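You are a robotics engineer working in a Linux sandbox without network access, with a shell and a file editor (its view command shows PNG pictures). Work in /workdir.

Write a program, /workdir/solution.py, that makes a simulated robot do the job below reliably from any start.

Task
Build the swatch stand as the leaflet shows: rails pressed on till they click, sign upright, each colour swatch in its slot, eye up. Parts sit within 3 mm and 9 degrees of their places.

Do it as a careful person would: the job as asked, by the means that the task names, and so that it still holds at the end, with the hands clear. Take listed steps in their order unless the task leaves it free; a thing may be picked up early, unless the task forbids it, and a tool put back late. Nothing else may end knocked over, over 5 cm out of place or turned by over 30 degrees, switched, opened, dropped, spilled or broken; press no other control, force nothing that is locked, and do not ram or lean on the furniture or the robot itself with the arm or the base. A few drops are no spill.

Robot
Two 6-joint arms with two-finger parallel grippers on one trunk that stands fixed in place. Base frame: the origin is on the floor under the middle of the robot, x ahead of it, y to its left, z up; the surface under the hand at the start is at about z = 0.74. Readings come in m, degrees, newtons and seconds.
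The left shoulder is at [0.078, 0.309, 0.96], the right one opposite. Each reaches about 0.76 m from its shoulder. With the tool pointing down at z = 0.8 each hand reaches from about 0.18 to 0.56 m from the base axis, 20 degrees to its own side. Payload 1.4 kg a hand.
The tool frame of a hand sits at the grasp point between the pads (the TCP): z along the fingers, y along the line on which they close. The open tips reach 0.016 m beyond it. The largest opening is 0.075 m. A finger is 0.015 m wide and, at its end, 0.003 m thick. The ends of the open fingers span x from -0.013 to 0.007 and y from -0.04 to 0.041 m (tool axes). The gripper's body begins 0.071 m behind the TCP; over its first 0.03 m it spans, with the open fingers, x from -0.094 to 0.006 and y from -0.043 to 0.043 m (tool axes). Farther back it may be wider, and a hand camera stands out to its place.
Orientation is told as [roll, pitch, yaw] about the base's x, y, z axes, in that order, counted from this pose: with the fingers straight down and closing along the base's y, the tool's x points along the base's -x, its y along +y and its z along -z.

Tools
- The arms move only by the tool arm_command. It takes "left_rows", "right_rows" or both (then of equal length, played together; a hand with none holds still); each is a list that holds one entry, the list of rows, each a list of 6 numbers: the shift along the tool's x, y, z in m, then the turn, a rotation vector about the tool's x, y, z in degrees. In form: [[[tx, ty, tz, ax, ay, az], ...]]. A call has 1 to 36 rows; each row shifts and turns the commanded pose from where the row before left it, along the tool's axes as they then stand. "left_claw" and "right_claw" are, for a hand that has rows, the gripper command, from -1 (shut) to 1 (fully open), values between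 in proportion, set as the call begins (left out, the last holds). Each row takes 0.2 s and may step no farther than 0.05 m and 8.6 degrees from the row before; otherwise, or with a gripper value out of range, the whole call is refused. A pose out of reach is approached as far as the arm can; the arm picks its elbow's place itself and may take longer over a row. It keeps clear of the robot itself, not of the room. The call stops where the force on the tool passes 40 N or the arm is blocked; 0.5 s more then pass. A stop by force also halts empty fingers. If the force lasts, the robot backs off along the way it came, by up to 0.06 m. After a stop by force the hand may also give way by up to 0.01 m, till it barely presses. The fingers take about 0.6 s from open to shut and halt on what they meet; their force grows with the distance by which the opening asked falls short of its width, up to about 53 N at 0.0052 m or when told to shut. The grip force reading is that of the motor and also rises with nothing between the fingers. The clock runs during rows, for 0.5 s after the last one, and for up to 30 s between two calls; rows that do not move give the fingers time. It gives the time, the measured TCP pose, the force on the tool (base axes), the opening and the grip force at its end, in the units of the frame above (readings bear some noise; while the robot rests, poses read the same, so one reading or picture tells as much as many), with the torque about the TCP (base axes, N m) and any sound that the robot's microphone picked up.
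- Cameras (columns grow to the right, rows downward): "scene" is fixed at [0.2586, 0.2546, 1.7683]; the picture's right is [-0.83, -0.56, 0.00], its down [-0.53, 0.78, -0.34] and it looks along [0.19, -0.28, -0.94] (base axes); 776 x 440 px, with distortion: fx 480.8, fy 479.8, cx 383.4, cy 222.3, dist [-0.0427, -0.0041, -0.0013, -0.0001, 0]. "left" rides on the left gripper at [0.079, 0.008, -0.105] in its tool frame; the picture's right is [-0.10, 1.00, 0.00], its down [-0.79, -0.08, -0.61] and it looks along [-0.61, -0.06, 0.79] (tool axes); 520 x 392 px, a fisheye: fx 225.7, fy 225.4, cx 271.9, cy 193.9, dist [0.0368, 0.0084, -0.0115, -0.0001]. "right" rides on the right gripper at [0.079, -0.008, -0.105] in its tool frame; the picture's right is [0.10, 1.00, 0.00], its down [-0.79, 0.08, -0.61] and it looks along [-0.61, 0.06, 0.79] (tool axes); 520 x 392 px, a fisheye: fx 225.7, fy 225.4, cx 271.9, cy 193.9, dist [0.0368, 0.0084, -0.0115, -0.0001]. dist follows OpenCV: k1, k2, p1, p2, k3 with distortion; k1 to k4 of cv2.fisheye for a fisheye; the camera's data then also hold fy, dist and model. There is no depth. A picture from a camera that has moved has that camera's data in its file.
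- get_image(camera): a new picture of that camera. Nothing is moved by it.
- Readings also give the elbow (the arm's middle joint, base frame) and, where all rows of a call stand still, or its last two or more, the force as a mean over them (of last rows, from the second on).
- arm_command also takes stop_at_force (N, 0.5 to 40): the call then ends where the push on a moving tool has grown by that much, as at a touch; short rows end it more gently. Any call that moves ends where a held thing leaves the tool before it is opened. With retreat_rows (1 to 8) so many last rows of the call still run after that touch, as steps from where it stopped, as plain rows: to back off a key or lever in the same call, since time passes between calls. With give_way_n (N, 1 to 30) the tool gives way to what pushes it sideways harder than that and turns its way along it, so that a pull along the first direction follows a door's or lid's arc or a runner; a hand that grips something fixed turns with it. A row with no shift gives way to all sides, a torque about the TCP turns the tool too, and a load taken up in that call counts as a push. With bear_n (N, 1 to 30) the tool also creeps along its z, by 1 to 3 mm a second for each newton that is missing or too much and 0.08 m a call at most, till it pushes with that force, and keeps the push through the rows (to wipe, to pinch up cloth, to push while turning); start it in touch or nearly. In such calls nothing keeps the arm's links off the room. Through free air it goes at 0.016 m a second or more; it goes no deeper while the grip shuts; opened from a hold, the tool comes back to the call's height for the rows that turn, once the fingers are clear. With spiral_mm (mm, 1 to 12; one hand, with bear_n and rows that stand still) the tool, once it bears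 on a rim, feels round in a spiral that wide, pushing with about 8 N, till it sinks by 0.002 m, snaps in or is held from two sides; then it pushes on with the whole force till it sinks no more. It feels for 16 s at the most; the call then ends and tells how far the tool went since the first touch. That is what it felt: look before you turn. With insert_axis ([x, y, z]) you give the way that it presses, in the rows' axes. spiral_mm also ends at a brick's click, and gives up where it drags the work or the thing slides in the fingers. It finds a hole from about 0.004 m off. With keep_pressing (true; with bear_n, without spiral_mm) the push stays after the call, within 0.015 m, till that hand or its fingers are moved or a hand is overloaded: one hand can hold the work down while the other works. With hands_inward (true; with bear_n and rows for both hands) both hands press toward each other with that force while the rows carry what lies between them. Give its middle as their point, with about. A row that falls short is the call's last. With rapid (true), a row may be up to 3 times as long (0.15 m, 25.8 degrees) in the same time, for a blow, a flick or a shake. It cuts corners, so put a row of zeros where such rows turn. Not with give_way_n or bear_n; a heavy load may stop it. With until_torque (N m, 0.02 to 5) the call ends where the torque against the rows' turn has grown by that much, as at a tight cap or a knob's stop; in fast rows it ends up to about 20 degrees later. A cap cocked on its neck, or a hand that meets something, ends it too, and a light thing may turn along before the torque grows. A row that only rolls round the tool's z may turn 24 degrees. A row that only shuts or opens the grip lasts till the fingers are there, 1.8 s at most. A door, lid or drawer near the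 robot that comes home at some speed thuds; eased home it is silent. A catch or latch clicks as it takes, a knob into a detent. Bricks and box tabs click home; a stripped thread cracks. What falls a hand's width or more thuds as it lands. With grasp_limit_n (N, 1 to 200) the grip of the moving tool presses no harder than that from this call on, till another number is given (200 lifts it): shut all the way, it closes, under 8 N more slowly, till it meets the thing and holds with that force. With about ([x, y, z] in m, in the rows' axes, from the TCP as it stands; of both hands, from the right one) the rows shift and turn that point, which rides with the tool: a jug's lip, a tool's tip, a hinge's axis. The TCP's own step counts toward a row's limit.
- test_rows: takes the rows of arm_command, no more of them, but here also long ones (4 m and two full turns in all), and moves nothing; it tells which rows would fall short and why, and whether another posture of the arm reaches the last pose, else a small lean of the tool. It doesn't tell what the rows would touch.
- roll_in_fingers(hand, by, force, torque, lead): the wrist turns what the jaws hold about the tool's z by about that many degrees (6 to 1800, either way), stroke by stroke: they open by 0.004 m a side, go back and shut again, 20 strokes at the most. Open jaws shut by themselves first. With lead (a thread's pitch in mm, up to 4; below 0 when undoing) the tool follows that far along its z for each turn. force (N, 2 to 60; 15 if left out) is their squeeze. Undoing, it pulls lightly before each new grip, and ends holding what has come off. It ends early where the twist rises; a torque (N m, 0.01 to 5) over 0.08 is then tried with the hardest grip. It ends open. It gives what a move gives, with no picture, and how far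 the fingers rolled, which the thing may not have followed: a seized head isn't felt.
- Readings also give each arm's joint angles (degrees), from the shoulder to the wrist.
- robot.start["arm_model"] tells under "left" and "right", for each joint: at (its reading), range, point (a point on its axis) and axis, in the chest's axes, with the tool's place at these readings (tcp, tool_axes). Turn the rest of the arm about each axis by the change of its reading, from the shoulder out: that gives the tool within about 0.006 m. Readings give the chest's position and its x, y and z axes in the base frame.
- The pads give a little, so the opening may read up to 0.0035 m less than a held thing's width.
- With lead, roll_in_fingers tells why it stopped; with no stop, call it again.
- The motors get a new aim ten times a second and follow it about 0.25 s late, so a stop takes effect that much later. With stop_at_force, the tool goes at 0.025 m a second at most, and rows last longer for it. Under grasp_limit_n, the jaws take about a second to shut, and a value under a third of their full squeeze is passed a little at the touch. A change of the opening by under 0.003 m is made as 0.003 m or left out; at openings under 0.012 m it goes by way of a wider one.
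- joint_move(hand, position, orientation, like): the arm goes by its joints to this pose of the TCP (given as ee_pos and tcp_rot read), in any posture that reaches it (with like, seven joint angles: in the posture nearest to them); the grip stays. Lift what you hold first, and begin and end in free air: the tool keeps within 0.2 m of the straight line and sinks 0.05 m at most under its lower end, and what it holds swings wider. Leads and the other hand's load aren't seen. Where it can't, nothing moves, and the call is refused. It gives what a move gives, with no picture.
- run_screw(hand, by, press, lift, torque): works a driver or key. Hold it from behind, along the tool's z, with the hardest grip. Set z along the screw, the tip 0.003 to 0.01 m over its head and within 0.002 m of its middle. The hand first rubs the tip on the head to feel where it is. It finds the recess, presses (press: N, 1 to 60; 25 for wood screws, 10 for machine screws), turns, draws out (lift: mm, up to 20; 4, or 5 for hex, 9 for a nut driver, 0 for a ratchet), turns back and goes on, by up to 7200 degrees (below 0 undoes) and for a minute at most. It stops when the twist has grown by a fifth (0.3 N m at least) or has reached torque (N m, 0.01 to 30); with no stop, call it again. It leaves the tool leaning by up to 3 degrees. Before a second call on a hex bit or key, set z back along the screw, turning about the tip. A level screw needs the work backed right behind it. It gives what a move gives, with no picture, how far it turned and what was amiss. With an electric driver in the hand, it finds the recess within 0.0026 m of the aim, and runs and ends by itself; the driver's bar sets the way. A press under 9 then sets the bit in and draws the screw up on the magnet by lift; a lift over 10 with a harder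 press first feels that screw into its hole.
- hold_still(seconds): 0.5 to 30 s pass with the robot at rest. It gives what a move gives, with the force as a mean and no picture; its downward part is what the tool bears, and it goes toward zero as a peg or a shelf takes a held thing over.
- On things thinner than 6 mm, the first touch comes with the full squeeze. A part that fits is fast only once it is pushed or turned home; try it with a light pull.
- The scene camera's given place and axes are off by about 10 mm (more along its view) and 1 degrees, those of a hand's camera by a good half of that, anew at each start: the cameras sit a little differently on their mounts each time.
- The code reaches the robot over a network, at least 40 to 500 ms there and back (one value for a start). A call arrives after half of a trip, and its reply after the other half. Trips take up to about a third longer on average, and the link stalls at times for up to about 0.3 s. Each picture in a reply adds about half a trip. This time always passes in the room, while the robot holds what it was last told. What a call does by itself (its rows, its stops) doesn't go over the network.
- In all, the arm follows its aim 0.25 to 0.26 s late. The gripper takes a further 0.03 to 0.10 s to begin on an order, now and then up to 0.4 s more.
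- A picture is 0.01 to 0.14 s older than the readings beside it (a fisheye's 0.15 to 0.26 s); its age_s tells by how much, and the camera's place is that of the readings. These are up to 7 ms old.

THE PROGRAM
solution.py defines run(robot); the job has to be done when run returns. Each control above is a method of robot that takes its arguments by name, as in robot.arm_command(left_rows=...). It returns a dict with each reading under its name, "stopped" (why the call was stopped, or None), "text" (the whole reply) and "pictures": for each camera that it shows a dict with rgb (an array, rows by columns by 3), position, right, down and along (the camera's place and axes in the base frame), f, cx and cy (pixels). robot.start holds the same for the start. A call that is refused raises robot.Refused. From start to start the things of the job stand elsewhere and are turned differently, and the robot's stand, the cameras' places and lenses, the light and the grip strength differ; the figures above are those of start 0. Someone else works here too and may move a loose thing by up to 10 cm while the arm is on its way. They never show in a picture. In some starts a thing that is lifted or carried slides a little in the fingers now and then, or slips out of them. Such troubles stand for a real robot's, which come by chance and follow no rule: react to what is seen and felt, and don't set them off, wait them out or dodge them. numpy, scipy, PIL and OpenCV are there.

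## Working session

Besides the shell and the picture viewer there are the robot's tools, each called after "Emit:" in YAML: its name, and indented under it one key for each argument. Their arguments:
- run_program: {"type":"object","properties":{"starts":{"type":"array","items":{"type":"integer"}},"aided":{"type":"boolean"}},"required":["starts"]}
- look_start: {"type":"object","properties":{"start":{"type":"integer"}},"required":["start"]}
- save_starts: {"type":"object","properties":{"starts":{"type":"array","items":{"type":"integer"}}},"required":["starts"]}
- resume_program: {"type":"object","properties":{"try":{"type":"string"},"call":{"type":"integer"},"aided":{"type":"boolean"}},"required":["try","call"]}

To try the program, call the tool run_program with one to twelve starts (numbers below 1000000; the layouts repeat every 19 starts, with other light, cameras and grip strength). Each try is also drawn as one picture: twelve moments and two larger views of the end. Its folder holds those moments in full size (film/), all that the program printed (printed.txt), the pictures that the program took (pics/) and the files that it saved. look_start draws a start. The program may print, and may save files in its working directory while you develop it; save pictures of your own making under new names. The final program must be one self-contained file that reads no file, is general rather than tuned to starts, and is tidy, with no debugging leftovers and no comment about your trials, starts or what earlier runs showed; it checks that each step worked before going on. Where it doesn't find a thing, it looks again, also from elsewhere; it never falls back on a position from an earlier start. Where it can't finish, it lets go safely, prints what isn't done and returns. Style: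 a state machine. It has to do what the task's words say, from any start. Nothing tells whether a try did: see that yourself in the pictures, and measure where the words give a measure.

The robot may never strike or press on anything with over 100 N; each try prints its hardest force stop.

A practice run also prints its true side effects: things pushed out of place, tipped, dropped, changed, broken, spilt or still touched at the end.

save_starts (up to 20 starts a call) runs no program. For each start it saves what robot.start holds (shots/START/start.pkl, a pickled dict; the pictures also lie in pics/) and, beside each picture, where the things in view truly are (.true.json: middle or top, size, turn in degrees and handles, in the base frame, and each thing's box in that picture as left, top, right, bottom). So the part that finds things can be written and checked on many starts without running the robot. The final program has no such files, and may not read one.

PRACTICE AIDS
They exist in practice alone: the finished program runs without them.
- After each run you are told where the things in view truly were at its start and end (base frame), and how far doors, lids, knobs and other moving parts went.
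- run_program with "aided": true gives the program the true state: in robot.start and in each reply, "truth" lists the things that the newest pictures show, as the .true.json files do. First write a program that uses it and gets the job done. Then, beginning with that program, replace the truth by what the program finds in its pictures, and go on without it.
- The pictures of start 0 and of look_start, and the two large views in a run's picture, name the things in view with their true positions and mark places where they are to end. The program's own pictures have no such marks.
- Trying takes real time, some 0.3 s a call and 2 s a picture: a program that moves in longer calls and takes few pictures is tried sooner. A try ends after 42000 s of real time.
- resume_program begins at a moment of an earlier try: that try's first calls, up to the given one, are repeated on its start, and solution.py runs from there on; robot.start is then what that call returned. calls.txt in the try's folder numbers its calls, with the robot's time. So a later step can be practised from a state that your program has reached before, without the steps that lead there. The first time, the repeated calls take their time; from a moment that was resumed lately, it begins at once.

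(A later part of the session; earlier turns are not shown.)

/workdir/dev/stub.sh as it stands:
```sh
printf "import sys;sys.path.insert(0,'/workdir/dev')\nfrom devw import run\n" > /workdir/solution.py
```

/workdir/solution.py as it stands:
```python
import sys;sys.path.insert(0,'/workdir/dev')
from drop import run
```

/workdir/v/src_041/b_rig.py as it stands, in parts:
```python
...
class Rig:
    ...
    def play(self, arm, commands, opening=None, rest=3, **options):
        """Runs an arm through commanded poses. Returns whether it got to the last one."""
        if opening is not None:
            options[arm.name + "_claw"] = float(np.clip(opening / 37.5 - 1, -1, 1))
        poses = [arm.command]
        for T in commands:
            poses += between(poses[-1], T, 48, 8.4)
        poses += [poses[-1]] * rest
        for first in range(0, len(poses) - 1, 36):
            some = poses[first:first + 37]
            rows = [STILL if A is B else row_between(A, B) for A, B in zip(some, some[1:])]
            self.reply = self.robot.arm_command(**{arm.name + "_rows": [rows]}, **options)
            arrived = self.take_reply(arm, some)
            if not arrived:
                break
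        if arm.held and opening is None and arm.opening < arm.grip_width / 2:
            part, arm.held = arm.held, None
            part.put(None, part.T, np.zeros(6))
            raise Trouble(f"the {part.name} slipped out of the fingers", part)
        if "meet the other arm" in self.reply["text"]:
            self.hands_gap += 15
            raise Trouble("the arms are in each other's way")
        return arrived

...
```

Emit:
run_program:
  starts: [308,309,314,315,316,317,318,319,320,321,322,323]
  aided: true

```text
start 308: the program ran to its end; ended at 893 s after 312 calls; force stops 0; side effects: none; picture: runs/041_start308/film.png
truly, at the start (base frame, m): swatch stand plinth middle [0.569, 0.092, 0.753], turned 69.0 degrees; colour swatch middle [0.485, -0.275, 0.769], turned -90.0 degrees; colour swatch middle [0.562, 0.453, 0.769], turned -90.0 degrees; colour swatch middle [0.563, 0.313, 0.769], turned -90.0 degrees; colour swatch middle [0.545, -0.135, 0.769], turned -90.0 degrees; colour swatch middle [0.485, -0.135, 0.769], turned -90.0 degrees; colour swatch middle [0.563, 0.383, 0.769], turned -90.0 degrees; colour swatch middle [0.503, 0.382, 0.769], turned -90.0 degrees; colour swatch middle [0.502, 0.452, 0.769], turned -90.0 degrees; colour swatch middle [0.545, -0.205, 0.769], turned -90.0 degrees; colour swatch middle [0.503, 0.312, 0.769], turned -90.0 degrees; colour swatch middle [0.485, -0.205, 0.769], turned -90.0 degrees; colour swatch middle [0.545, -0.275, 0.769], turned -90.0 degrees; header sign middle [0.67, -0.205, 0.808], turned -90.0 degrees; low rail middle [0.623, 0.383, 0.752], turned -90.0 degrees; middle rail middle [0.615, -0.215, 0.755], turned 77.0 degrees
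truly, at the end (base frame, m): swatch stand plinth middle [0.328, 0.045, 0.753], turned -178.0 degrees; colour swatch middle [0.485, -0.275, 0.769], turned -90.0 degrees; colour swatch middle [0.563, 0.453, 0.769], turned -90.0 degrees; colour swatch middle [0.563, 0.313, 0.769], turned -90.0 degrees; colour swatch middle [0.545, -0.135, 0.769], turned -90.0 degrees; colour swatch middle [0.485, -0.135, 0.769], turned -90.0 degrees; colour swatch middle [0.563, 0.383, 0.769], turned -90.0 degrees; colour swatch middle [0.503, 0.382, 0.769], turned -90.0 degrees; colour swatch middle [0.503, 0.452, 0.769], turned -90.0 degrees; colour swatch middle [0.545, -0.205, 0.769], turned -90.0 degrees; colour swatch middle [0.503, 0.312, 0.769], turned -90.0 degrees; colour swatch middle [0.485, -0.205, 0.769], turned -90.0 degrees; colour swatch middle [0.545, -0.275, 0.769], turned -90.0 degrees; header sign middle [0.67, -0.205, 0.808], turned -90.0 degrees; low rail middle [0.326, 0.107, 0.761], turned -179.0 degrees; middle rail middle [0.328, 0.059, 0.769], turned -178.0 degrees

start 309: the program ran to its end; ended at 673 s after 229 calls; force stops 0; side effects: none; picture: runs/041_start309/film.png
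truly, at the start (base frame, m): swatch stand plinth middle [0.537, 0.028, 0.753], turned 101.0 degrees; colour swatch middle [0.435, -0.325, 0.769], turned -90.0 degrees; colour swatch middle [0.502, 0.432, 0.769], turned -89.0 degrees; colour swatch middle [0.504, 0.292, 0.769], turned -89.0 degrees; colour swatch middle [0.495, -0.185, 0.769], turned -90.0 degrees; colour swatch middle [0.435, -0.185, 0.769], turned -90.0 degrees; colour swatch middle [0.503, 0.362, 0.769], turned -89.0 degrees; colour swatch middle [0.443, 0.361, 0.769], turned -89.0 degrees; colour swatch middle [0.442, 0.431, 0.769], turned -89.0 degrees; colour swatch middle [0.495, -0.255, 0.769], turned -90.0 degrees; colour swatch middle [0.444, 0.291, 0.769], turned -89.0 degrees; colour swatch middle [0.435, -0.255, 0.769], turned -90.0 degrees; colour swatch middle [0.495, -0.325, 0.769], turned -90.0 degrees; header sign middle [0.62, -0.255, 0.808], turned -90.0 degrees; low rail middle [0.563, 0.363, 0.752], turned -89.0 degrees; middle rail middle [0.555, -0.255, 0.76], turned -90.0 degrees
truly, at the end (base frame, m): swatch stand plinth middle [0.347, 0.016, 0.753], turned -179.0 degrees; colour swatch middle [0.435, -0.325, 0.769], turned -90.0 degrees; colour swatch middle [0.502, 0.432, 0.769], turned -89.0 degrees; colour swatch middle [0.504, 0.292, 0.769], turned -89.0 degrees; colour swatch middle [0.515, -0.154, 0.752], turned 0.0 degrees; colour swatch middle [0.435, -0.185, 0.769], turned -90.0 degrees; colour swatch middle [0.503, 0.362, 0.769], turned -89.0 degrees; colour swatch middle [0.443, 0.361, 0.769], turned -89.0 degrees; colour swatch middle [0.442, 0.431, 0.769], turned -89.0 degrees; colour swatch middle [0.495, -0.256, 0.769], turned -90.0 degrees; colour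 swatch middle [0.444, 0.291, 0.769], turned -89.0 degrees; colour swatch middle [0.435, -0.255, 0.769], turned -90.0 degrees; colour swatch middle [0.495, -0.325, 0.769], turned -90.0 degrees; header sign middle [0.62, -0.255, 0.808], turned -90.0 degrees; low rail middle [0.347, 0.078, 0.761], turned -180.0 degrees; middle rail middle [0.347, 0.03, 0.769], turned -180.0 degrees

start 314: the program ran to its end; ended at 787 s after 275 calls; force stops 0; side effects: none; picture: runs/041_start314/film.png
truly, at the start (base frame, m): swatch stand plinth middle [0.488, 0.06, 0.753], turned 24.0 degrees; colour swatch middle [0.435, -0.325, 0.769], turned -90.0 degrees; colour swatch middle [0.495, 0.425, 0.769], turned -90.0 degrees; colour swatch middle [0.495, 0.285, 0.769], turned -90.0 degrees; colour swatch middle [0.495, -0.185, 0.769], turned -90.0 degrees; colour swatch middle [0.435, -0.185, 0.769], turned -90.0 degrees; colour swatch middle [0.495, 0.355, 0.769], turned -90.0 degrees; colour swatch middle [0.435, 0.355, 0.769], turned -90.0 degrees; colour swatch middle [0.435, 0.425, 0.769], turned -90.0 degrees; colour swatch middle [0.495, -0.255, 0.769], turned -90.0 degrees; colour swatch middle [0.435, 0.285, 0.769], turned -90.0 degrees; colour swatch middle [0.435, -0.255, 0.769], turned -90.0 degrees; colour swatch middle [0.495, -0.325, 0.769], turned -90.0 degrees; header sign middle [0.62, -0.255, 0.808], turned -90.0 degrees; low rail middle [0.555, 0.355, 0.752], turned -90.0 degrees; middle rail middle [0.555, -0.255, 0.76], turned -90.0 degrees
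truly, at the end (base frame, m): swatch stand plinth middle [0.351, 0.02, 0.753], turned -179.0 degrees; colour swatch middle [0.436, -0.325, 0.769], turned -90.0 degrees; colour swatch middle [0.495, 0.425, 0.769], turned -90.0 degrees; colour swatch middle [0.495, 0.285, 0.769], turned -90.0 degrees; colour swatch middle [0.496, -0.185, 0.769], turned -90.0 degrees; colour swatch middle [0.436, -0.185, 0.769], turned -90.0 degrees; colour swatch middle [0.495, 0.355, 0.769], turned -90.0 degrees; colour swatch middle [0.435, 0.355, 0.769], turned -90.0 degrees; colour swatch middle [0.435, 0.425, 0.769], turned -90.0 degrees; colour swatch middle [0.435, 0.285, 0.769], turned -90.0 degrees; colour swatch middle [0.436, -0.255, 0.769], turned -90.0 degrees; colour swatch middle [0.496, -0.325, 0.769], turned -90.0 degrees; header sign middle [0.621, -0.255, 0.808], turned -90.0 degrees; low rail middle [0.35, 0.082, 0.761], turned -179.0 degrees; middle rail middle [0.351, 0.034, 0.769], turned 1.0 degrees; high rail middle [0.352, -0.014, 0.777], turned -179.0 degrees

start 315: the program ran to its end; ended at 550 s after 205 calls; force stops 0; side effects: none; picture: runs/041_start315/film.png
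truly, at the start (base frame, m): swatch stand plinth middle [0.47, 0.087, 0.753], turned 171.0 degrees; colour swatch middle [0.435, -0.325, 0.769], turned -90.0 degrees; colour swatch middle [0.495, 0.425, 0.769], turned -90.0 degrees; colour swatch middle [0.495, 0.285, 0.769], turned -90.0 degrees; colour swatch middle [0.495, -0.185, 0.769], turned -90.0 degrees; colour swatch middle [0.435, -0.185, 0.769], turned -90.0 degrees; colour swatch middle [0.495, 0.355, 0.769], turned -90.0 degrees; colour swatch middle [0.435, 0.355, 0.769], turned -90.0 degrees; colour swatch middle [0.435, 0.425, 0.769], turned -90.0 degrees; colour swatch middle [0.495, -0.255, 0.769], turned -90.0 degrees; colour swatch middle [0.435, 0.285, 0.769], turned -90.0 degrees; colour swatch middle [0.435, -0.255, 0.769], turned -90.0 degrees; colour swatch middle [0.495, -0.325, 0.769], turned -90.0 degrees; header sign middle [0.62, -0.255, 0.808], turned -90.0 degrees; low rail middle [0.563, 0.358, 0.752], turned 83.0 degrees; middle rail middle [0.532, -0.276, 0.755], turned -94.0 degrees
truly, at the end (base frame, m): swatch stand plinth middle [0.362, 0.007, 0.753], turned -178.0 degrees; colour swatch middle [0.435, -0.325, 0.769], turned -90.0 degrees; colour swatch middle [0.495, 0.425, 0.769], turned -90.0 degrees; colour swatch middle [0.495, 0.285, 0.769], turned -90.0 degrees; colour swatch middle [0.495, -0.185, 0.769], turned -90.0 degrees; colour swatch middle [0.435, -0.185, 0.769], turned -90.0 degrees; colour swatch middle [0.495, 0.355, 0.769], turned -90.0 degrees; colour swatch middle [0.435, 0.355, 0.769], turned -90.0 degrees; colour swatch middle [0.435, 0.425, 0.769], turned -90.0 degrees; colour swatch middle [0.496, -0.266, 0.771], turned -91.0 degrees; colour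 swatch middle [0.435, 0.285, 0.769], turned -90.0 degrees; colour swatch middle [0.434, -0.255, 0.769], turned -90.0 degrees; colour swatch middle [0.495, -0.325, 0.769], turned -90.0 degrees; header sign middle [0.62, -0.255, 0.808], turned -90.0 degrees; low rail middle [0.36, 0.069, 0.761], turned 2.0 degrees; middle rail middle [0.361, 0.021, 0.769], turned 2.0 degrees

start 316: the program ran to its end; ended at 694 s after 258 calls; force stops 0; side effects: none; picture: runs/041_start316/film.png
truly, at the start (base frame, m): swatch stand plinth middle [0.521, -0.056, 0.753], turned -30.0 degrees; colour swatch middle [0.485, -0.425, 0.769], turned -90.0 degrees; colour swatch middle [0.545, 0.325, 0.769], turned -90.0 degrees; colour swatch middle [0.545, 0.185, 0.769], turned -90.0 degrees; colour swatch middle [0.545, -0.285, 0.769], turned -90.0 degrees; colour swatch middle [0.485, -0.285, 0.769], turned -90.0 degrees; colour swatch middle [0.545, 0.255, 0.769], turned -90.0 degrees; colour swatch middle [0.485, 0.255, 0.769], turned -90.0 degrees; colour swatch middle [0.485, 0.325, 0.769], turned -90.0 degrees; colour swatch middle [0.545, -0.355, 0.769], turned -90.0 degrees; colour swatch middle [0.485, 0.185, 0.769], turned -90.0 degrees; colour swatch middle [0.485, -0.355, 0.769], turned -90.0 degrees; colour swatch middle [0.545, -0.425, 0.769], turned -90.0 degrees; header sign middle [0.67, -0.355, 0.808], turned -90.0 degrees; low rail middle [0.605, 0.255, 0.752], turned -90.0 degrees; middle rail middle [0.613, -0.364, 0.755], turned 73.0 degrees
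truly, at the end (base frame, m): swatch stand plinth middle [0.355, -0.021, 0.753], turned 179.0 degrees; colour swatch middle [0.485, -0.425, 0.769], turned -90.0 degrees; colour swatch middle [0.547, 0.325, 0.769], turned -90.0 degrees; colour swatch middle [0.546, 0.185, 0.769], turned -90.0 degrees; colour swatch middle [0.545, -0.285, 0.769], turned -90.0 degrees; colour swatch middle [0.485, -0.285, 0.769], turned -90.0 degrees; colour swatch middle [0.546, 0.255, 0.769], turned -90.0 degrees; colour swatch middle [0.486, 0.256, 0.769], turned -90.0 degrees; colour swatch middle [0.487, 0.326, 0.769], turned -90.0 degrees; colour swatch middle [0.545, -0.355, 0.769], turned -90.0 degrees; colour swatch middle [0.486, 0.185, 0.769], turned -90.0 degrees; colour swatch middle [0.485, -0.355, 0.769], turned -90.0 degrees; colour swatch middle [0.545, -0.425, 0.769], turned -90.0 degrees; header sign middle [0.67, -0.355, 0.808], turned -90.0 degrees; low rail middle [0.356, 0.041, 0.761], turned -1.0 degrees; middle rail middle [0.355, -0.007, 0.769], turned 179.0 degrees

start 317: the program ran to its end; ended at 679 s after 234 calls; force stops 0; side effects: none; picture: runs/041_start317/film.png
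truly, at the start (base frame, m): swatch stand plinth middle [0.501, 0.082, 0.753], turned 151.0 degrees; colour swatch middle [0.436, -0.277, 0.769], turned -93.0 degrees; colour swatch middle [0.495, 0.475, 0.769], turned -90.0 degrees; colour swatch middle [0.495, 0.335, 0.769], turned -90.0 degrees; colour swatch middle [0.504, -0.14, 0.769], turned -93.0 degrees; colour swatch middle [0.444, -0.137, 0.769], turned -93.0 degrees; colour swatch middle [0.495, 0.405, 0.769], turned -90.0 degrees; colour swatch middle [0.435, 0.405, 0.769], turned -90.0 degrees; colour swatch middle [0.435, 0.475, 0.769], turned -90.0 degrees; colour swatch middle [0.5, -0.21, 0.769], turned -93.0 degrees; colour swatch middle [0.435, 0.335, 0.769], turned -90.0 degrees; colour swatch middle [0.44, -0.207, 0.769], turned -93.0 degrees; colour swatch middle [0.496, -0.28, 0.769], turned -93.0 degrees; header sign middle [0.625, -0.217, 0.808], turned -93.0 degrees; low rail middle [0.555, 0.405, 0.752], turned -90.0 degrees; middle rail middle [0.56, -0.214, 0.76], turned -93.0 degrees
truly, at the end (base frame, m): swatch stand plinth middle [0.332, 0.047, 0.753], turned -179.0 degrees; colour swatch middle [0.436, -0.277, 0.769], turned -93.0 degrees; colour swatch middle [0.495, 0.475, 0.769], turned -90.0 degrees; colour swatch middle [0.495, 0.335, 0.769], turned -90.0 degrees; colour swatch middle [0.503, -0.147, 0.772], turned -94.0 degrees; colour swatch middle [0.443, -0.136, 0.769], turned -93.0 degrees; colour swatch middle [0.495, 0.405, 0.769], turned -90.0 degrees; colour swatch middle [0.435, 0.405, 0.769], turned -90.0 degrees; colour swatch middle [0.435, 0.475, 0.769], turned -90.0 degrees; colour swatch middle [0.5, -0.21, 0.769], turned -93.0 degrees; colour swatch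 middle [0.435, 0.335, 0.769], turned -90.0 degrees; colour swatch middle [0.441, -0.208, 0.769], turned -93.0 degrees; colour swatch middle [0.496, -0.28, 0.769], turned -93.0 degrees; header sign middle [0.625, -0.217, 0.808], turned -93.0 degrees; low rail middle [0.331, 0.109, 0.761], turned -179.0 degrees; middle rail middle [0.332, 0.061, 0.769], turned -179.0 degrees

start 318: the program ran to its end; ended at 546 s after 196 calls; force stops 0; side effects: none; picture: runs/041_start318/film.png
truly, at the start (base frame, m): swatch stand plinth middle [0.487, -0.071, 0.753], turned -14.0 degrees; colour swatch middle [0.435, -0.425, 0.769], turned -90.0 degrees; colour swatch middle [0.507, 0.323, 0.769], turned -92.0 degrees; colour swatch middle [0.503, 0.183, 0.769], turned -92.0 degrees; colour swatch middle [0.495, -0.285, 0.769], turned -90.0 degrees; colour swatch middle [0.435, -0.285, 0.769], turned -90.0 degrees; colour swatch middle [0.505, 0.253, 0.769], turned -92.0 degrees; colour swatch middle [0.445, 0.255, 0.769], turned -92.0 degrees; colour swatch middle [0.447, 0.325, 0.769], turned -92.0 degrees; colour swatch middle [0.495, -0.355, 0.769], turned -90.0 degrees; colour swatch middle [0.443, 0.185, 0.769], turned -92.0 degrees; colour swatch middle [0.435, -0.355, 0.769], turned -90.0 degrees; colour swatch middle [0.495, -0.425, 0.769], turned -90.0 degrees; header sign middle [0.62, -0.355, 0.808], turned -90.0 degrees; low rail middle [0.565, 0.252, 0.752], turned -92.0 degrees; middle rail middle [0.555, -0.355, 0.76], turned -90.0 degrees
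truly, at the end (base frame, m): swatch stand plinth middle [0.355, -0.02, 0.753], turned 178.0 degrees; colour swatch middle [0.435, -0.425, 0.769], turned -90.0 degrees; colour swatch middle [0.501, 0.323, 0.769], turned -92.0 degrees; colour swatch middle [0.498, 0.183, 0.769], turned -92.0 degrees; colour swatch middle [0.495, -0.285, 0.769], turned -90.0 degrees; colour swatch middle [0.435, -0.285, 0.769], turned -90.0 degrees; colour swatch middle [0.499, 0.253, 0.769], turned -92.0 degrees; colour swatch middle [0.439, 0.255, 0.769], turned -92.0 degrees; colour swatch middle [0.442, 0.325, 0.769], turned -92.0 degrees; colour swatch middle [0.495, -0.355, 0.769], turned -90.0 degrees; colour swatch middle [0.437, 0.185, 0.769], turned -92.0 degrees; colour swatch middle [0.435, -0.355, 0.769], turned -90.0 degrees; colour swatch middle [0.495, -0.425, 0.769], turned -90.0 degrees; header sign middle [0.62, -0.355, 0.808], turned -90.0 degrees; low rail middle [0.356, 0.042, 0.761], turned -2.0 degrees; middle rail middle [0.355, -0.006, 0.769], turned -2.0 degrees

start 319: the program ran to its end; ended at 679 s after 237 calls; force stops 0; side effects: none; picture: runs/041_start319/film.png
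truly, at the start (base frame, m): swatch stand plinth middle [0.496, 0.007, 0.753], turned 39.0 degrees; colour swatch middle [0.435, -0.375, 0.769], turned -90.0 degrees; colour swatch middle [0.495, 0.375, 0.769], turned -90.0 degrees; colour swatch middle [0.495, 0.235, 0.769], turned -90.0 degrees; colour swatch middle [0.495, -0.235, 0.769], turned -90.0 degrees; colour swatch middle [0.435, -0.235, 0.769], turned -90.0 degrees; colour swatch middle [0.495, 0.305, 0.769], turned -90.0 degrees; colour swatch middle [0.435, 0.305, 0.769], turned -90.0 degrees; colour swatch middle [0.435, 0.375, 0.769], turned -90.0 degrees; colour swatch middle [0.495, -0.305, 0.769], turned -90.0 degrees; colour swatch middle [0.435, 0.235, 0.769], turned -90.0 degrees; colour swatch middle [0.435, -0.305, 0.769], turned -90.0 degrees; colour swatch middle [0.495, -0.375, 0.769], turned -90.0 degrees; header sign middle [0.62, -0.305, 0.808], turned -90.0 degrees; low rail middle [0.555, 0.305, 0.752], turned -90.0 degrees; middle rail middle [0.555, -0.305, 0.76], turned -90.0 degrees
truly, at the end (base frame, m): swatch stand plinth middle [0.341, 0.013, 0.753], turned 178.0 degrees; colour swatch middle [0.435, -0.375, 0.769], turned -90.0 degrees; colour swatch middle [0.495, 0.375, 0.769], turned -90.0 degrees; colour swatch middle [0.495, 0.235, 0.769], turned -90.0 degrees; colour swatch middle [0.495, -0.235, 0.769], turned -90.0 degrees; colour swatch middle [0.435, -0.235, 0.769], turned -90.0 degrees; colour swatch middle [0.495, 0.305, 0.769], turned -90.0 degrees; colour swatch middle [0.435, 0.305, 0.769], turned -90.0 degrees; colour swatch middle [0.435, 0.375, 0.769], turned -90.0 degrees; colour swatch middle [0.495, -0.305, 0.769], turned -90.0 degrees; colour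 swatch middle [0.435, 0.235, 0.769], turned -90.0 degrees; colour swatch middle [0.435, -0.305, 0.769], turned -90.0 degrees; colour swatch middle [0.495, -0.375, 0.769], turned -90.0 degrees; header sign middle [0.62, -0.305, 0.808], turned -90.0 degrees; low rail middle [0.343, 0.075, 0.761], turned 178.0 degrees; middle rail middle [0.341, 0.027, 0.769], turned -2.0 degrees

start 320: the program ran to its end; ended at 2143 s after 485 calls; force stops 0; side effects: none; picture: runs/041_start320/film.png
truly, at the start (base frame, m): swatch stand plinth middle [0.562, 0.046, 0.753], turned -132.0 degrees; colour swatch middle [0.485, -0.325, 0.769], turned -90.0 degrees; colour swatch middle [0.551, 0.419, 0.769], turned -87.0 degrees; colour swatch middle [0.558, 0.279, 0.769], turned -87.0 degrees; colour swatch middle [0.545, -0.185, 0.769], turned -90.0 degrees; colour swatch middle [0.485, -0.185, 0.769], turned -90.0 degrees; colour swatch middle [0.555, 0.349, 0.769], turned -87.0 degrees; colour swatch middle [0.495, 0.346, 0.769], turned -87.0 degrees; colour swatch middle [0.491, 0.416, 0.769], turned -87.0 degrees; colour swatch middle [0.545, -0.255, 0.769], turned -90.0 degrees; colour swatch middle [0.498, 0.276, 0.769], turned -87.0 degrees; colour swatch middle [0.485, -0.255, 0.769], turned -90.0 degrees; colour swatch middle [0.545, -0.325, 0.769], turned -90.0 degrees; header sign middle [0.67, -0.255, 0.808], turned -90.0 degrees; low rail middle [0.615, 0.352, 0.752], turned -87.0 degrees; middle rail middle [0.605, -0.255, 0.76], turned -90.0 degrees
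truly, at the end (base frame, m): swatch stand plinth middle [0.346, 0.004, 0.753], turned -179.0 degrees; colour swatch middle [0.485, -0.325, 0.769], turned -90.0 degrees; colour swatch middle [0.551, 0.419, 0.769], turned -87.0 degrees; colour swatch middle [0.558, 0.279, 0.769], turned -87.0 degrees; colour swatch middle [0.545, -0.185, 0.769], turned -90.0 degrees; colour swatch middle [0.484, -0.185, 0.769], turned -90.0 degrees; colour swatch middle [0.555, 0.349, 0.769], turned -87.0 degrees; colour swatch middle [0.495, 0.346, 0.769], turned -87.0 degrees; colour swatch middle [0.492, 0.416, 0.769], turned -87.0 degrees; colour swatch middle [0.545, -0.255, 0.769], turned -90.0 degrees; colour swatch middle [0.498, 0.276, 0.769], turned -87.0 degrees; colour swatch middle [0.486, -0.256, 0.769], turned -90.0 degrees; colour swatch middle [0.545, -0.325, 0.769], turned -90.0 degrees; header sign middle [0.67, -0.255, 0.808], turned -90.0 degrees; low rail middle [0.345, 0.066, 0.761], turned -179.0 degrees; middle rail middle [0.346, 0.018, 0.769], turned -179.0 degrees

start 321: the program ran to its end; ended at 636 s after 232 calls; force stops 0; side effects: none; picture: runs/041_start321/film.png
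truly, at the start (base frame, m): swatch stand plinth middle [0.454, 0.006, 0.753], turned -80.0 degrees; colour swatch middle [0.435, -0.375, 0.769], turned -90.0 degrees; colour swatch middle [0.504, 0.366, 0.769], turned -91.0 degrees; colour swatch middle [0.501, 0.226, 0.769], turned -91.0 degrees; colour swatch middle [0.495, -0.235, 0.769], turned -90.0 degrees; colour swatch middle [0.435, -0.235, 0.769], turned -90.0 degrees; colour swatch middle [0.502, 0.296, 0.769], turned -91.0 degrees; colour swatch middle [0.442, 0.297, 0.769], turned -91.0 degrees; colour swatch middle [0.444, 0.367, 0.769], turned -91.0 degrees; colour swatch middle [0.495, -0.305, 0.769], turned -90.0 degrees; colour swatch middle [0.441, 0.227, 0.769], turned -91.0 degrees; colour swatch middle [0.435, -0.305, 0.769], turned -90.0 degrees; colour swatch middle [0.495, -0.375, 0.769], turned -90.0 degrees; header sign middle [0.62, -0.305, 0.808], turned -90.0 degrees; low rail middle [0.562, 0.295, 0.752], turned -91.0 degrees; middle rail middle [0.524, -0.301, 0.755], turned 92.0 degrees
truly, at the end (base frame, m): swatch stand plinth middle [0.355, -0.011, 0.753], turned 179.0 degrees; colour swatch middle [0.435, -0.375, 0.769], turned -90.0 degrees; colour swatch middle [0.504, 0.366, 0.769], turned -91.0 degrees; colour swatch middle [0.501, 0.226, 0.769], turned -91.0 degrees; colour swatch middle [0.495, -0.235, 0.769], turned -90.0 degrees; colour swatch middle [0.435, -0.235, 0.769], turned -90.0 degrees; colour swatch middle [0.502, 0.296, 0.769], turned -91.0 degrees; colour swatch middle [0.442, 0.297, 0.769], turned -91.0 degrees; colour swatch middle [0.444, 0.367, 0.769], turned -91.0 degrees; colour swatch middle [0.495, -0.305, 0.769], turned -90.0 degrees;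 colour swatch middle [0.441, 0.227, 0.769], turned -91.0 degrees; colour swatch middle [0.435, -0.305, 0.769], turned -90.0 degrees; colour swatch middle [0.495, -0.375, 0.769], turned -90.0 degrees; header sign middle [0.62, -0.305, 0.808], turned -90.0 degrees; low rail middle [0.357, 0.051, 0.761], turned -1.0 degrees; middle rail middle [0.356, 0.003, 0.769], turned 178.0 degrees

start 322: the program ran to its end; ended at 626 s after 214 calls; force stops 0; side effects: none; picture: runs/041_start322/film.png
truly, at the start (base frame, m): swatch stand plinth middle [0.496, -0.018, 0.753], turned -104.0 degrees; colour swatch middle [0.435, -0.375, 0.769], turned -90.0 degrees; colour swatch middle [0.502, 0.354, 0.769], turned -91.0 degrees; colour swatch middle [0.5, 0.214, 0.769], turned -91.0 degrees; colour swatch middle [0.495, -0.235, 0.769], turned -90.0 degrees; colour swatch middle [0.435, -0.235, 0.769], turned -90.0 degrees; colour swatch middle [0.501, 0.284, 0.769], turned -91.0 degrees; colour swatch middle [0.441, 0.285, 0.769], turned -91.0 degrees; colour swatch middle [0.442, 0.355, 0.769], turned -91.0 degrees; colour swatch middle [0.495, -0.305, 0.769], turned -90.0 degrees; colour swatch middle [0.44, 0.215, 0.769], turned -91.0 degrees; colour swatch middle [0.435, -0.305, 0.769], turned -90.0 degrees; colour swatch middle [0.495, -0.375, 0.769], turned -90.0 degrees; header sign middle [0.62, -0.305, 0.808], turned -90.0 degrees; low rail middle [0.561, 0.283, 0.752], turned -91.0 degrees; middle rail middle [0.546, -0.331, 0.755], turned -88.0 degrees
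truly, at the end (base frame, m): swatch stand plinth middle [0.35, -0.004, 0.753], turned -178.0 degrees; colour swatch middle [0.435, -0.375, 0.769], turned -90.0 degrees; colour swatch middle [0.502, 0.354, 0.769], turned -91.0 degrees; colour swatch middle [0.5, 0.214, 0.769], turned -91.0 degrees; colour swatch middle [0.495, -0.235, 0.769], turned -90.0 degrees; colour swatch middle [0.435, -0.235, 0.769], turned -90.0 degrees; colour swatch middle [0.501, 0.284, 0.769], turned -91.0 degrees; colour swatch middle [0.441, 0.285, 0.769], turned -91.0 degrees; colour swatch middle [0.442, 0.355, 0.769], turned -91.0 degrees; colour swatch middle [0.495, -0.305, 0.769], turned -90.0 degrees; colour swatch middle [0.44, 0.215, 0.769], turned -91.0 degrees; colour swatch middle [0.435, -0.305, 0.769], turned -90.0 degrees; colour swatch middle [0.495, -0.375, 0.769], turned -90.0 degrees; header sign middle [0.62, -0.305, 0.808], turned -90.0 degrees; low rail middle [0.347, 0.058, 0.761], turned 2.0 degrees; middle rail middle [0.349, 0.01, 0.769], turned -178.0 degrees

start 323: the program ran to its end; ended at 589 s after 199 calls; force stops 0; side effects: none; picture: runs/041_start323/film.png
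truly, at the start (base frame, m): swatch stand plinth middle [0.468, 0.013, 0.753], turned -165.0 degrees; colour swatch middle [0.435, -0.375, 0.769], turned -90.0 degrees; colour swatch middle [0.504, 0.371, 0.769], turned -93.0 degrees; colour swatch middle [0.496, 0.232, 0.769], turned -93.0 degrees; colour swatch middle [0.495, -0.235, 0.769], turned -90.0 degrees; colour swatch middle [0.435, -0.235, 0.769], turned -90.0 degrees; colour swatch middle [0.5, 0.302, 0.769], turned -93.0 degrees; colour swatch middle [0.44, 0.305, 0.769], turned -93.0 degrees; colour swatch middle [0.444, 0.375, 0.769], turned -93.0 degrees; colour swatch middle [0.495, -0.305, 0.769], turned -90.0 degrees; colour swatch middle [0.437, 0.235, 0.769], turned -93.0 degrees; colour swatch middle [0.435, -0.305, 0.769], turned -90.0 degrees; colour swatch middle [0.495, -0.375, 0.769], turned -90.0 degrees; header sign middle [0.62, -0.305, 0.808], turned -90.0 degrees; low rail middle [0.56, 0.298, 0.752], turned -93.0 degrees; middle rail middle [0.555, -0.305, 0.76], turned -90.0 degrees
truly, at the end (base frame, m): swatch stand plinth middle [0.354, -0.006, 0.753], turned 179.0 degrees; colour swatch middle [0.435, -0.375, 0.769], turned -90.0 degrees; colour swatch middle [0.504, 0.371, 0.769], turned -93.0 degrees; colour swatch middle [0.497, 0.232, 0.769], turned -93.0 degrees; colour swatch middle [0.495, -0.235, 0.769], turned -90.0 degrees; colour swatch middle [0.435, -0.235, 0.769], turned -90.0 degrees; colour swatch middle [0.5, 0.301, 0.769], turned -93.0 degrees; colour swatch middle [0.44, 0.305, 0.769], turned -93.0 degrees; colour swatch middle [0.444, 0.375, 0.769], turned -93.0 degrees; colour swatch middle [0.495, -0.305, 0.769], turned -90.0 degrees; colour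 swatch middle [0.437, 0.235, 0.769], turned -93.0 degrees; colour swatch middle [0.435, -0.305, 0.769], turned -90.0 degrees; colour swatch middle [0.495, -0.375, 0.769], turned -90.0 degrees; header sign middle [0.62, -0.305, 0.808], turned -90.0 degrees; low rail middle [0.355, 0.056, 0.761], turned 179.0 degrees; middle rail middle [0.354, 0.008, 0.769], turned 179.0 degrees
```

```bash
cd /workdir; sh dev/stub.sh; for d in runs/041_*; do echo "** $d"; grep -a "DROP\|TROUBLE\|located\|snap\|# pull\|== .* set_down\|== .* hand_over" $d/say.txt | sed 's/  # //; s/slipped out of the fingers/slip/; s/.*heard: snap.*/SNAP/; s/ t [0-9.]* cpu.*//; s/TROUBLE the/!/; s/  */ /g' | cut -c1-75 | tr '\n' ';' | cut -c1-1500; echo; done
```

```text
** runs/041_start308
DROP low rail carry [479.9 173.8 826.5];! low rail slip;located low rail 0.86 [479.9 169.7 750.2] 25.95 [0.1 0.1 1. ];! low rail does not click;! low rail does not click;! arm was stopped on its way;located low rail 0.9 [311.1 286.4 742.6] 89.65 [-0. 0. 1.];! low rail has come down beside its seat;SNAP;== 206 hand_over;DROP middle rail hand_over [428.7 -18.5 891.8];! middle rail slip;located middle rail 0.9 [450.2 4.8 760.2] 166.02 [-0.2 -0.9 0.5];== 230 hand_over;SNAP;DROP high rail carry [634.4 269.4 806.5];! high rail slip;located high rail 0.86 [618.5 271.9 751.1] 67.06 [0. 0.1 1. ];SNAP;

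** runs/041_start309
DROP low rail carry [446.1 130.3 822.7];! low rail slip;located low rail 0.78 [437.5 133.4 741.3] 3.17 [ 0. -0. 1.];SNAP;DROP middle rail carry [ 491. -189.3 848.9];! middle rail slip;located middle rail 0.69 [ 559.3 -210.9 760.5] 83.57 [-1. 0.1 0. ];== 126 hand_over;SNAP;DROP high rail carry [596.7 349.7 802.1];! high rail slip;located high rail 0.77 [607.3 350.6 754.8] 88.0 [ 1. -0. 0.2];== 198 hand_over;SNAP;

** runs/041_start314
DROP low rail carry [516.1 202.1 818.3];! low rail slip;located low rail 0.71 [515.2 202.1 752.9] 49.42 [-0. -0.1 1. ];SNAP;! middle rail has moved;pull [-30. -0.2 0. ] 2.33;DROP middle rail carry [400.2 -9.3 816. ];! middle rail slip;located middle rail 0.66 [396. -22.4 775.4] 0.37 [-0. 1. -0.3];== 165 hand_over;SNAP;DROP high rail carry [593.4 334.3 800.3];! high rail slip;located high rail 0.69 [608.2 333.4 754.6] 87.32 [ 1. -0. 0.2];! high rail is not where it was;located high rail 0.64 [608.2 333.4 755.1] 87.22 [ 1. -0. 0.2];== 245 hand_over;SNAP;

** runs/041_start315
DROP low rail carry [392.4 90. 818.1];! low rail slip;located low rail 0.79 [390. 90.7 756.6] 13.3 [0. 0. 1.];SNAP;== 99 hand_over;DROP middle rail hand_over [ 504.5 -223. 919.2];! middle rail slip;located middle rail 0.6 [ 516.5 -226.3 791.7] 41.32 [-0.6 0.5 -0.7];== 127 hand_over;! middle rail is the other way up;== 134 set_down;== 151 hand_over;SNAP;SNAP;

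** runs/041_start316
DROP low rail pick [603. 259.1 751.1];! low rail slip;located low rail 0.86 [601.9 258.2 745.3] 89.89 [-0. -0. 1.];SNAP;== 119 hand_over;DROP middle rail carry [382.5 -11.5 838.7];! middle rail slip;located middle rail 0.91 [384.5 -15.8 765.5] -3.92 [-0.1 -1. 0.3];== 162 hand_over;SNAP;DROP high rail pick [650.3 260.1 801. ];! high rail slip;located high rail 0.9 [632.1 260.2 754.5] 90.26 [-1. -0. -0.];== 226 hand_over;SNAP;

** runs/041_start317
DROP low rail pick [560.8 407.1 785.4];! low rail slip;located low rail 0.79 [562. 405.9 745.2] 89.83 [-0. 0. 1.];SNAP;DROP middle rail carry [ 461.5 -124.8 845.8];! middle rail slip;located middle rail 0.65 [ 503.7 -123.5 781.4] 54.94 [-0.8 0.5 -0.1];== 158 hand_over;SNAP;DROP high rail pick [603.9 408.2 771.5];! high rail slip;located high rail 0.77 [602.8 405.4 744.5] 90.87 [-0. 0. 1.];SNAP;

** runs/041_start318
DROP low rail pick [570.8 242.1 762.2];! low rail slip;located low rail 0.87 [569.6 241.2 745.6] -92.58 [-0. 0. 1.];SNAP;SNAP;DROP high rail carry [583.7 241.8 813.4];! high rail slip;located high rail 0.8 [608.8 243.1 756.5] 96.84 [-1. -0.1 -0. ];== 166 hand_over;SNAP;

** runs/041_start319
! plinth has moved;DROP low rail carry [404.5 128.1 821.5];! low rail slip;located low rail 0.88 [417.9 145.2 755.6] 168.83 [-0. -0. -1.];== 98 hand_over;== 114 set_down;== 131 hand_over;SNAP;DROP middle rail carry [ 541. -265.6 802.9];! middle rail slip;located middle rail 0.86 [ 540.6 -263.8 748.9] 98.5 [-0. -0. 1.];SNAP;SNAP;

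** runs/041_start320
DROP low rail carry [613.4 349. 804.6];! low rail slip;located low rail 0.89 [615.4 349.1 745. ] 90.31 [-0. 0. 1.];SNAP;DROP middle rail carry [ 513.2 -198. 847.1];! middle rail slip;located middle rail 0.85 [ 521.2 -170.5 770.4] 72.18 [0.1 0.3 1. ];SNAP;DROP high rail carry [489.3 65.4 820. ];! high rail slip;located high rail 0.81 [480.7 95.5 766.5] -1.29 [ 0. 0.9 -0.3];pull [ 0.2 10. 0. ] 30.03;pull [ -0.2 -10. 0. ] 30.23;pull [ 0.3 -10. 0. ] 30.23;pull [ 0.5 -10. 0. ] 30.24;pull [ 0.7 -10. 0. ] 30.25;pull [ 0.8 -10. 0. ] 30.24;pull [ 0.7 -10. 0. ] 30.24;pull [ 0.8 -10. 0. ] 30.21;pull [ 0.6 -10. 0. ] 30.18;pull [ 0.5 -10. 0. ] 32.3;pull [ 0.7 -10. 0. ] 34.92;pull [ 0.5 -10. 0. ] 36.62;pull [ 0.4 -10. 0. ] 38.23;pull [ 0.3 -10. 0. ] 38.43;pull [ 0.1 -10. 0. ] 38.47;TROUBLE sliding does not bring things within reach;pull [-0.2 10. 0. ] 42.29;TROUBLE sliding does not bring things within reach;pull [ 0.2 -10. 0. ] 40.0;TROUBLE sliding does not bring things within reach;pull [-0.2 10. 0. ] 43.5;TROUBLE sliding does not bring things within reach;pull [ 0.2 -10. 0. ] 40.11;TROUBLE sliding does not bring things within reach;== 430 hand_over;! high rail is the other way up;== 437 set_down;== 455 hand_over;SNAP;

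** runs/041_start321
! plinth has moved;DROP low rail carry [539.4 254.3 809.6];! low rail slip;located low rail 0.83 [535.2 234.9 750.1] 71.39 [-0. 0.1 1. ];SNAP;== 123 hand_over;DROP middle rail hand_over [430.2 -16.7 893.2];! middle rail slip;located middle rail 0.81 [447.9 37.5 781.6] 5.86 [ 0.1 -0.7 -0.7];== 145 hand_over;! middle rail is the other way up;== 152 set_down;== 172 hand_over;SNAP;DROP high rail pick [613.9 299.9 755.8];SNAP;

** runs/041_start322
! plinth has moved;! plinth has moved;DROP low rail pick [596.4 250.1 761.4];! low rail slip;located low rail 0.88 [588.4 249.7 745.2] 85.09 [-0. 0. 1.];SNAP;DROP middle rail pick [ 551.4 -364.3 815.3];! middle rail slip;located middle rail 0.83 [ 551.1 -364.4 756.1] 88.52 [-1. 0. -0.];== 136 hand_over;SNAP;DROP high rail pick [657.8 245.4 754.6];! high rail slip;located high rail 0.77 [645.8 246.4 745.3] 85.84 [0. 0. 1.];SNAP;

** runs/041_start323
DROP low rail carry [361.8 52. 810. ];! low rail slip;located low rail 0.81 [361.5 54.6 765.3] -0.87 [ 0. -0. 1.];SNAP;! middle rail slip;located middle rail 0.91 [ 550.9 -310.1 744.6] 88.53 [0. 0. 1.];DROP middle rail pick [ 548. -311.1 761.9];! middle rail slip;located middle rail 0.9 [ 547.2 -310.4 744.8] 88.66 [-0. -0. 1.];SNAP;DROP high rail carry [357.8 -40.3 786.7];SNAP;
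```

```bash
cd /workdir; awk '/located low rail 0.86/{f=1} f' runs/041_start308/say.txt | cut -c1-150 | head -120 | grep -v "see .* tray+"
```

```text
  # located low rail 0.86 [479.9 169.7 750.2] 25.95 [0.1 0.1 1. ]
== 84 draw_plinth t 262.7 cpu 66.54
  # room 13.85 0.9 0.22
  # plan plinth right 3 3 [ 2.  78.5 30.7] [-0.3  0.  -0.9] [335.  35.]
   85 l to [330. 340. 930.] err [-2.2  0.4  0.2] [ 0.  -0.1 -0.1] F [ 1. -0.  0.] op 74.7
   86 r to [326.6 -22.1 855.8] err [-0.7 -0.8  0.7] [ 0.   0.4 -0.2] F [-1. -2. -0.] op 39.6
   see 87 plinth 0.84 OK 373 d [-0.6  2.3  2.1] [ 0.3  0.2 -0. ]
   88 r to [326.4 -22.3 796. ] err [-0.2  3.6  0.9] [ 0.2  0.  -0.1] F [-0. -0.  0.] op 39.6
   see 89 plinth 0.78 OK 381 d [-0.7  1.5  1.2] [ 0.2  0.1 -0. ]
   90 r to [326.2 -22.3 771.1] err [ 0.1 -0.2  1.4] [ 0.2 -0.3 -0.1] F [-1.  1.  1.] op 39.6
   see 91 plinth 0.74 OK 359 d [-0.3  0.5  1.1] [ 0.   0.2 -0.1]
   92 r play  [327.3 -22.6 770.8] F [-0.2, -0.2, 1.5] op 17.8  
   93 r to [333.9 -43.5 771.3] err [-5.2  8.5  0.1] [1.1 0.5 1.3] F [-0.  6. -1.] op 17.8
   94 r play  [328.5 -35.1 771.4] F [-0.5, -0.1, -0.9] op 40.0  
   95 r to [328.5 -35.1 831.4] err [ 0.5 -2.3 -0.4] [-0.3  0.  -0. ] F [ 0.  0. -1.] op 40.0
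   see 96 plinth 0.8 OK 381 d [-2.5  1.   1.1] [0.1 0.2 0.4]
   97 r to [ 330. -340.  930.] err [ 2.6  1.6 -1.3] [ 0.4 -0.4  0.2] F [3. 1. 1.] op 40.0
== 97 draw_plinth t 312.8 cpu 68.28
  # room 13.55 5.7 1.61
== 97 next_part t 312.8 cpu 68.67
== 97 pick t 312.8 cpu 68.67
  # grasp low rail 0.0 left 38.0 [  0.   13.    0.   20.    0.    8.  751.9]
   98 l to [484.  172.8 827.2] err [-1.6  2.2 -0.7] [0.3 0.  0.1] F [-2.  0.  0.] op 37.7
   see 99 low rail 0.95 OK 282 d [ 0.6 -6.1  0.9] [-1.4  0.   3.1]
   100 l to [481.  169.1 793. ] err [ 0.5 -2.9 -1.9] [-0.7  0.2  1.5] F [1. 0. 0.] op 37.7
   see 101 plinth 0.52 FAIL 129 d [0. 0. 0.] [0. 0. 0.]
   see 101 low rail 0.95 OK 299 d [ 1.3 -3.8 -1.7] [-0.5 -0.6  1.7]
   102 l to [479.3 166.5 766.9] err [ 1.7 -0.1  2.3] [-0.4  0.   0.3] F [0. 0. 2.] op 37.7
   see 103 plinth 0.54 FAIL 130 d [0. 0. 0.] [0. 0. 0.]
   see 103 low rail 0.89 OK 292 d [ 0.3 -1.  -1.1] [ 0.  -0.2  0.6]
   104 l to [479.3 166.2 766.4] err [ 0.5 -1.7 -1.1] [ 0.  -0.1  0.5] F [ 0. -0. -0.] op 37.7
   105 l to [479.3 166.2 766.4] err [-2.4  1.7 -2.9] [0.2 0.5 0.1] F [ 1. -1. -1.] op 37.7
   106 l play  [477.  167.5 763.4] F [0.2, -0.1, -1.6] op 21.1  
   107 l to [477.  167.5 781.4] err [ 0.6 -0.1 -3.5] [0.1 0.2 0.1] F [-0. -1. -1.] op 21.1
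   108 l to [477.  167.5 828.4] err [-0.5  0.2 -2.3] [0.  0.2 0.2] F [ 0. -2. -3.] op 21.1
== 108 next_part t 335.9 cpu 69.29
== 108 carry t 335.9 cpu 69.29
   109 l to [320.9 107.2 831.3] err [ 1.1 -0.4 -0.7] [-0.1  0.2  0.1] F [ 2. -1. -1.] op 21.1
   see 110 plinth 0.84 OK 504 d [ 0.9 -1.7  0.1] [-0.2  0.1 -0.3]
   see 110 low rail 0.89 OK 232 d [0.3 0.1 0.3] [-0.2 -0.2 -0.2]
   112 l to [322.  106.4 790.9] err [-0.8 -0.2  0.4] [-0.1  0.  -0. ] F [-1.  1. -0.] op 21.1
   see 113 plinth 0.62 OK 526 d [-0.  -0.3  0.2] [-0.1  0.1  0. ]
   see 113 plinth 0.62 OK 527 d [-0.  -0.3  0.2] [-0.1  0.1  0. ]
   see 113 low rail 0.88 OK 232 d [0. 0. 0.] [-0.  0.  0.]
== 113 insert t 344.2 cpu 69.89
   114 l to [322.1 106.5 779.9] err [-1.2  0.1  0.1] [ 0.1  0.1 -0. ] F [-1.  0.  1.] op 21.1
   see 115 plinth 0.49 OK 548 d [-0.   0.3  0. ] [0.  0.  0.1]
   see 115 plinth 0.49 OK 547 d [-0.   0.3  0. ] [-0.   0.1  0.1]
   see 115 plinth 0.49 OK 548 d [-0.   0.4  0. ] [-0.   0.1  0.1]
   hunt 115 plinth 0.52 [329.1  45.2 740.1] -178.58 up [0. 0. 1.]
   see 115 low rail 0.86 OK 233 d [-0.  0.  0.] [-0. -0.  0.]
  # off [ 1.1  0.1 12.6 -0.  -0.  -0.1]
   116 l to [322.2 106.5 767.3] err [-0.7 -0.4  2.1] [-0.   0.1 -0.1] F [ 0. -1.  4.] op 21.1
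  # in [ 0.7  0.4  2.1  0.  -0.1 -0.1]
== 116 feel t 353.4 cpu 71.91
== 116 press t 353.4 cpu 71.91
   117 l play  [319.9 104.8 769.7] F [0.9, -0.7, 4.6] op 21.1  
   118 l play  [319.6 104.4 770.5] F [2.5, -0.5, 3.7] op 21.1  
  # TROUBLE the low rail does not click
== 118 back_off t 361.0 cpu 71.93
   119 l to [319.6 104.4 820.5] err [ 2.1 -1.1 -0.7] [-0.3 -0.3  0.1] F [ 1.  0. -2.] op 21.1
   120 l to [330. 340. 930.] err [-1.9  1.2  0.6] [ 0.  -0.5  0.2] F [-0. -0. -2.] op 21.1
== 120 search t 368.5 cpu 71.97
== 120 draw_plinth t 368.5 cpu 71.97
  # room 13.82 7.53 1.31
== 120 next_part t 368.5 cpu 72.32
== 120 carry t 368.5 cpu 72.32
   121 l to [322.2 106.6 830.9] err [-0.4  0.3 -1.6] [0.3 0.7 0. ] F [-1.  1. -0.] op 21.1
   see 122 plinth 0.85 OK 509 d [-0.2 -0.9 -0.2] [-0.2  0.1 -0.1]
   see 122 low rail 0.88 OK 235 d [ 0.1 -0.   0.6] [ 0.  -3.   0.1]
   124 l to [322.8 106.5 790.5] err [-1.1 -1.3 -1. ] [ 0.4  0.1 -0.2] F [-2.  1.  1.] op 21.1
   see 125 plinth 0.76 OK 526 d [-0.2 -0.2  0.3] [-0.1  0.1  0.1]
   see 125 low rail 0.86 OK 234 d [0.2 0.  0.2] [-0.  -0.4  0. ]
== 125 insert t 377.7 cpu 72.86
   126 l to [322.7 106.5 779.3] err [ 0.6 -0.9  0.5] [-0.1 -0.4 -0.1] F [ 1. -0.  1.] op 21.1
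   see 127 plinth 0.75 OK 504 d [-0.1  0.   0.2] [0. 0. 0.]
   see 127 low rail 0.84 OK 237 d [ 0.  -0.   0.1] [-0.  -0.1  0. ]
  # off [-0.8  1.  13.   0.2  0.5 -0.1]
   128 l to [322.7 106.4 779.3] err [ 1.7 -0.   1.4] [-0.2 -0.1 -0. ] F [-2.  1. -1.] op 21.1
   129 l to [322.7 106.4 779.3] err [ 0.4  0.5 -0.2] [-0.  -0.1  0. ] F [ 0. -0.  1.] op 21.1
   130 l to [322.7 106.4 766.7] err [-0.8  0.5  2.9] [-0.1  0.2  0.1] F [ 1. -1.  3.] op 21.1
  # in [ 0.8 -0.5  2.8  0.1 -0.2  0.1]
== 130 feel t 389.7 cpu 73.1
== 130 press t 389.7 cpu 73.1
   131 l play  [320.8 105.6 770.1] F [3.1, -0.6, 2.6] op 21.1  
   132 l play  [320.6 105.1 770.9] F [2.9, -0.6, 0.6] op 21.1  
  # TROUBLE the low rail does not click
== 132 back_off t 396.9 cpu 73.12
   133 l to [320.6 105.1 820.9] err [ 1.6 -0.3 -1.5] [0.4 0.1 0.2] F [ 0.  0. -2.] op 21.1
   134 l to [330. 340. 930.] err [-1.8 -0.9 -1.2] [ 0.1 -0.1  0.3] F [-0. -1. -2.] op 21.1
   135 l to [309.9 292.9 803.2] err [-0.4 -1.3  0.2] [-0.4  0.   0.3] F [-0.  0.  1.] op 21.1
   136 l to [309.9 292.9 751.2] err [ 2.  -0.2  4.4] [-0.  -0.1 -0.5] F [-0. -1.  8.] op 21.1
   137 l play  [312.8 292.7 756.6] F [1.1, -0.6, 0.2] op 36.3  
   138 l to [312.8 292.7 816.6] err [2.8 0.2 1.3] [ 0.1 -0.4 -0.7] F [-0.  0. -1.] op 36.3
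== 138 search t 419.1 cpu 73.37
   139 l play  [246.4 291.2 886.2] F [1.1, 0.7, 1.1] op 75.1  ["left hand out of reach, approached as far as the arm can: row 23 (row 23: the arm woul
   139 l to [241.6 285.6 896.5] err [  4.9   5.7 -10.3] [  2.8   4.  -18.3] F [1. 1. 1.] op 75.1
   see 141 plinth 0.71 OK 238 d [ 0.2 -0.7  0.1] [0.1 0.1 0.3]
   142 l play  [246.  290.2 887.5] F [-1.3, 0.0, -0.3] op 75.1  ["left hand out of reach, approached as far as the arm can: row 4 (row 4: the arm woul
   142 l to [279.6 228.5 896.5] err [-33.6  61.7  -9. ] [ -0.2   4.8 -76.8] F [-1.  0. -0.] op 75.1
  # TROUBLE the arm was stopped on its way
== 142 back_off t 428.0 cpu 73.71
   143 l to [330. 340. 930.] err [ 2.3 -1.1  2.9] [-0.2 -0.9 -2.2] F [-2. -1.  0.] op 75.1
== 144 search t 432.8 cpu 73.74
   145 l to [242.6 277.3 896.5] err [2.7 0.3 4.2] [ 0.   0.2 -0.1] F [0. 1. 1.] op 75.1
   see 146 plinth 0.72 OK 324 d [ 0.1 -0.3 -0.1] [0. 0. 0.]
   147 l to [287.4 225.3 896.5] err [0.8 0.2 3.7] [-0.   0.2 -0.5] F [-1.  1.  0.] op 75.1
   see 148 plinth 0.61 OK 144 d [0.3 0.6 0.6] [-0.   0.1 -0.1]
   150 l to [265.3 342.  896.5] err [ 0.4 -0.2  1. ] [-0.  -0.   0.2] F [ 1. -1.  0.] op 75.1
   see 151 plinth 0.82 OK 146 d [-0.2  0.1 -0.1] [-0.  0. -0.]
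   hunt 151 low rail 0.9 [311.1 286.4 742.6] 89.65 up [-0.  0.  1.]
  # located low rail 0.9 [311.1 286.4 742.6] 89.65 [-0.  0.  1.]
```

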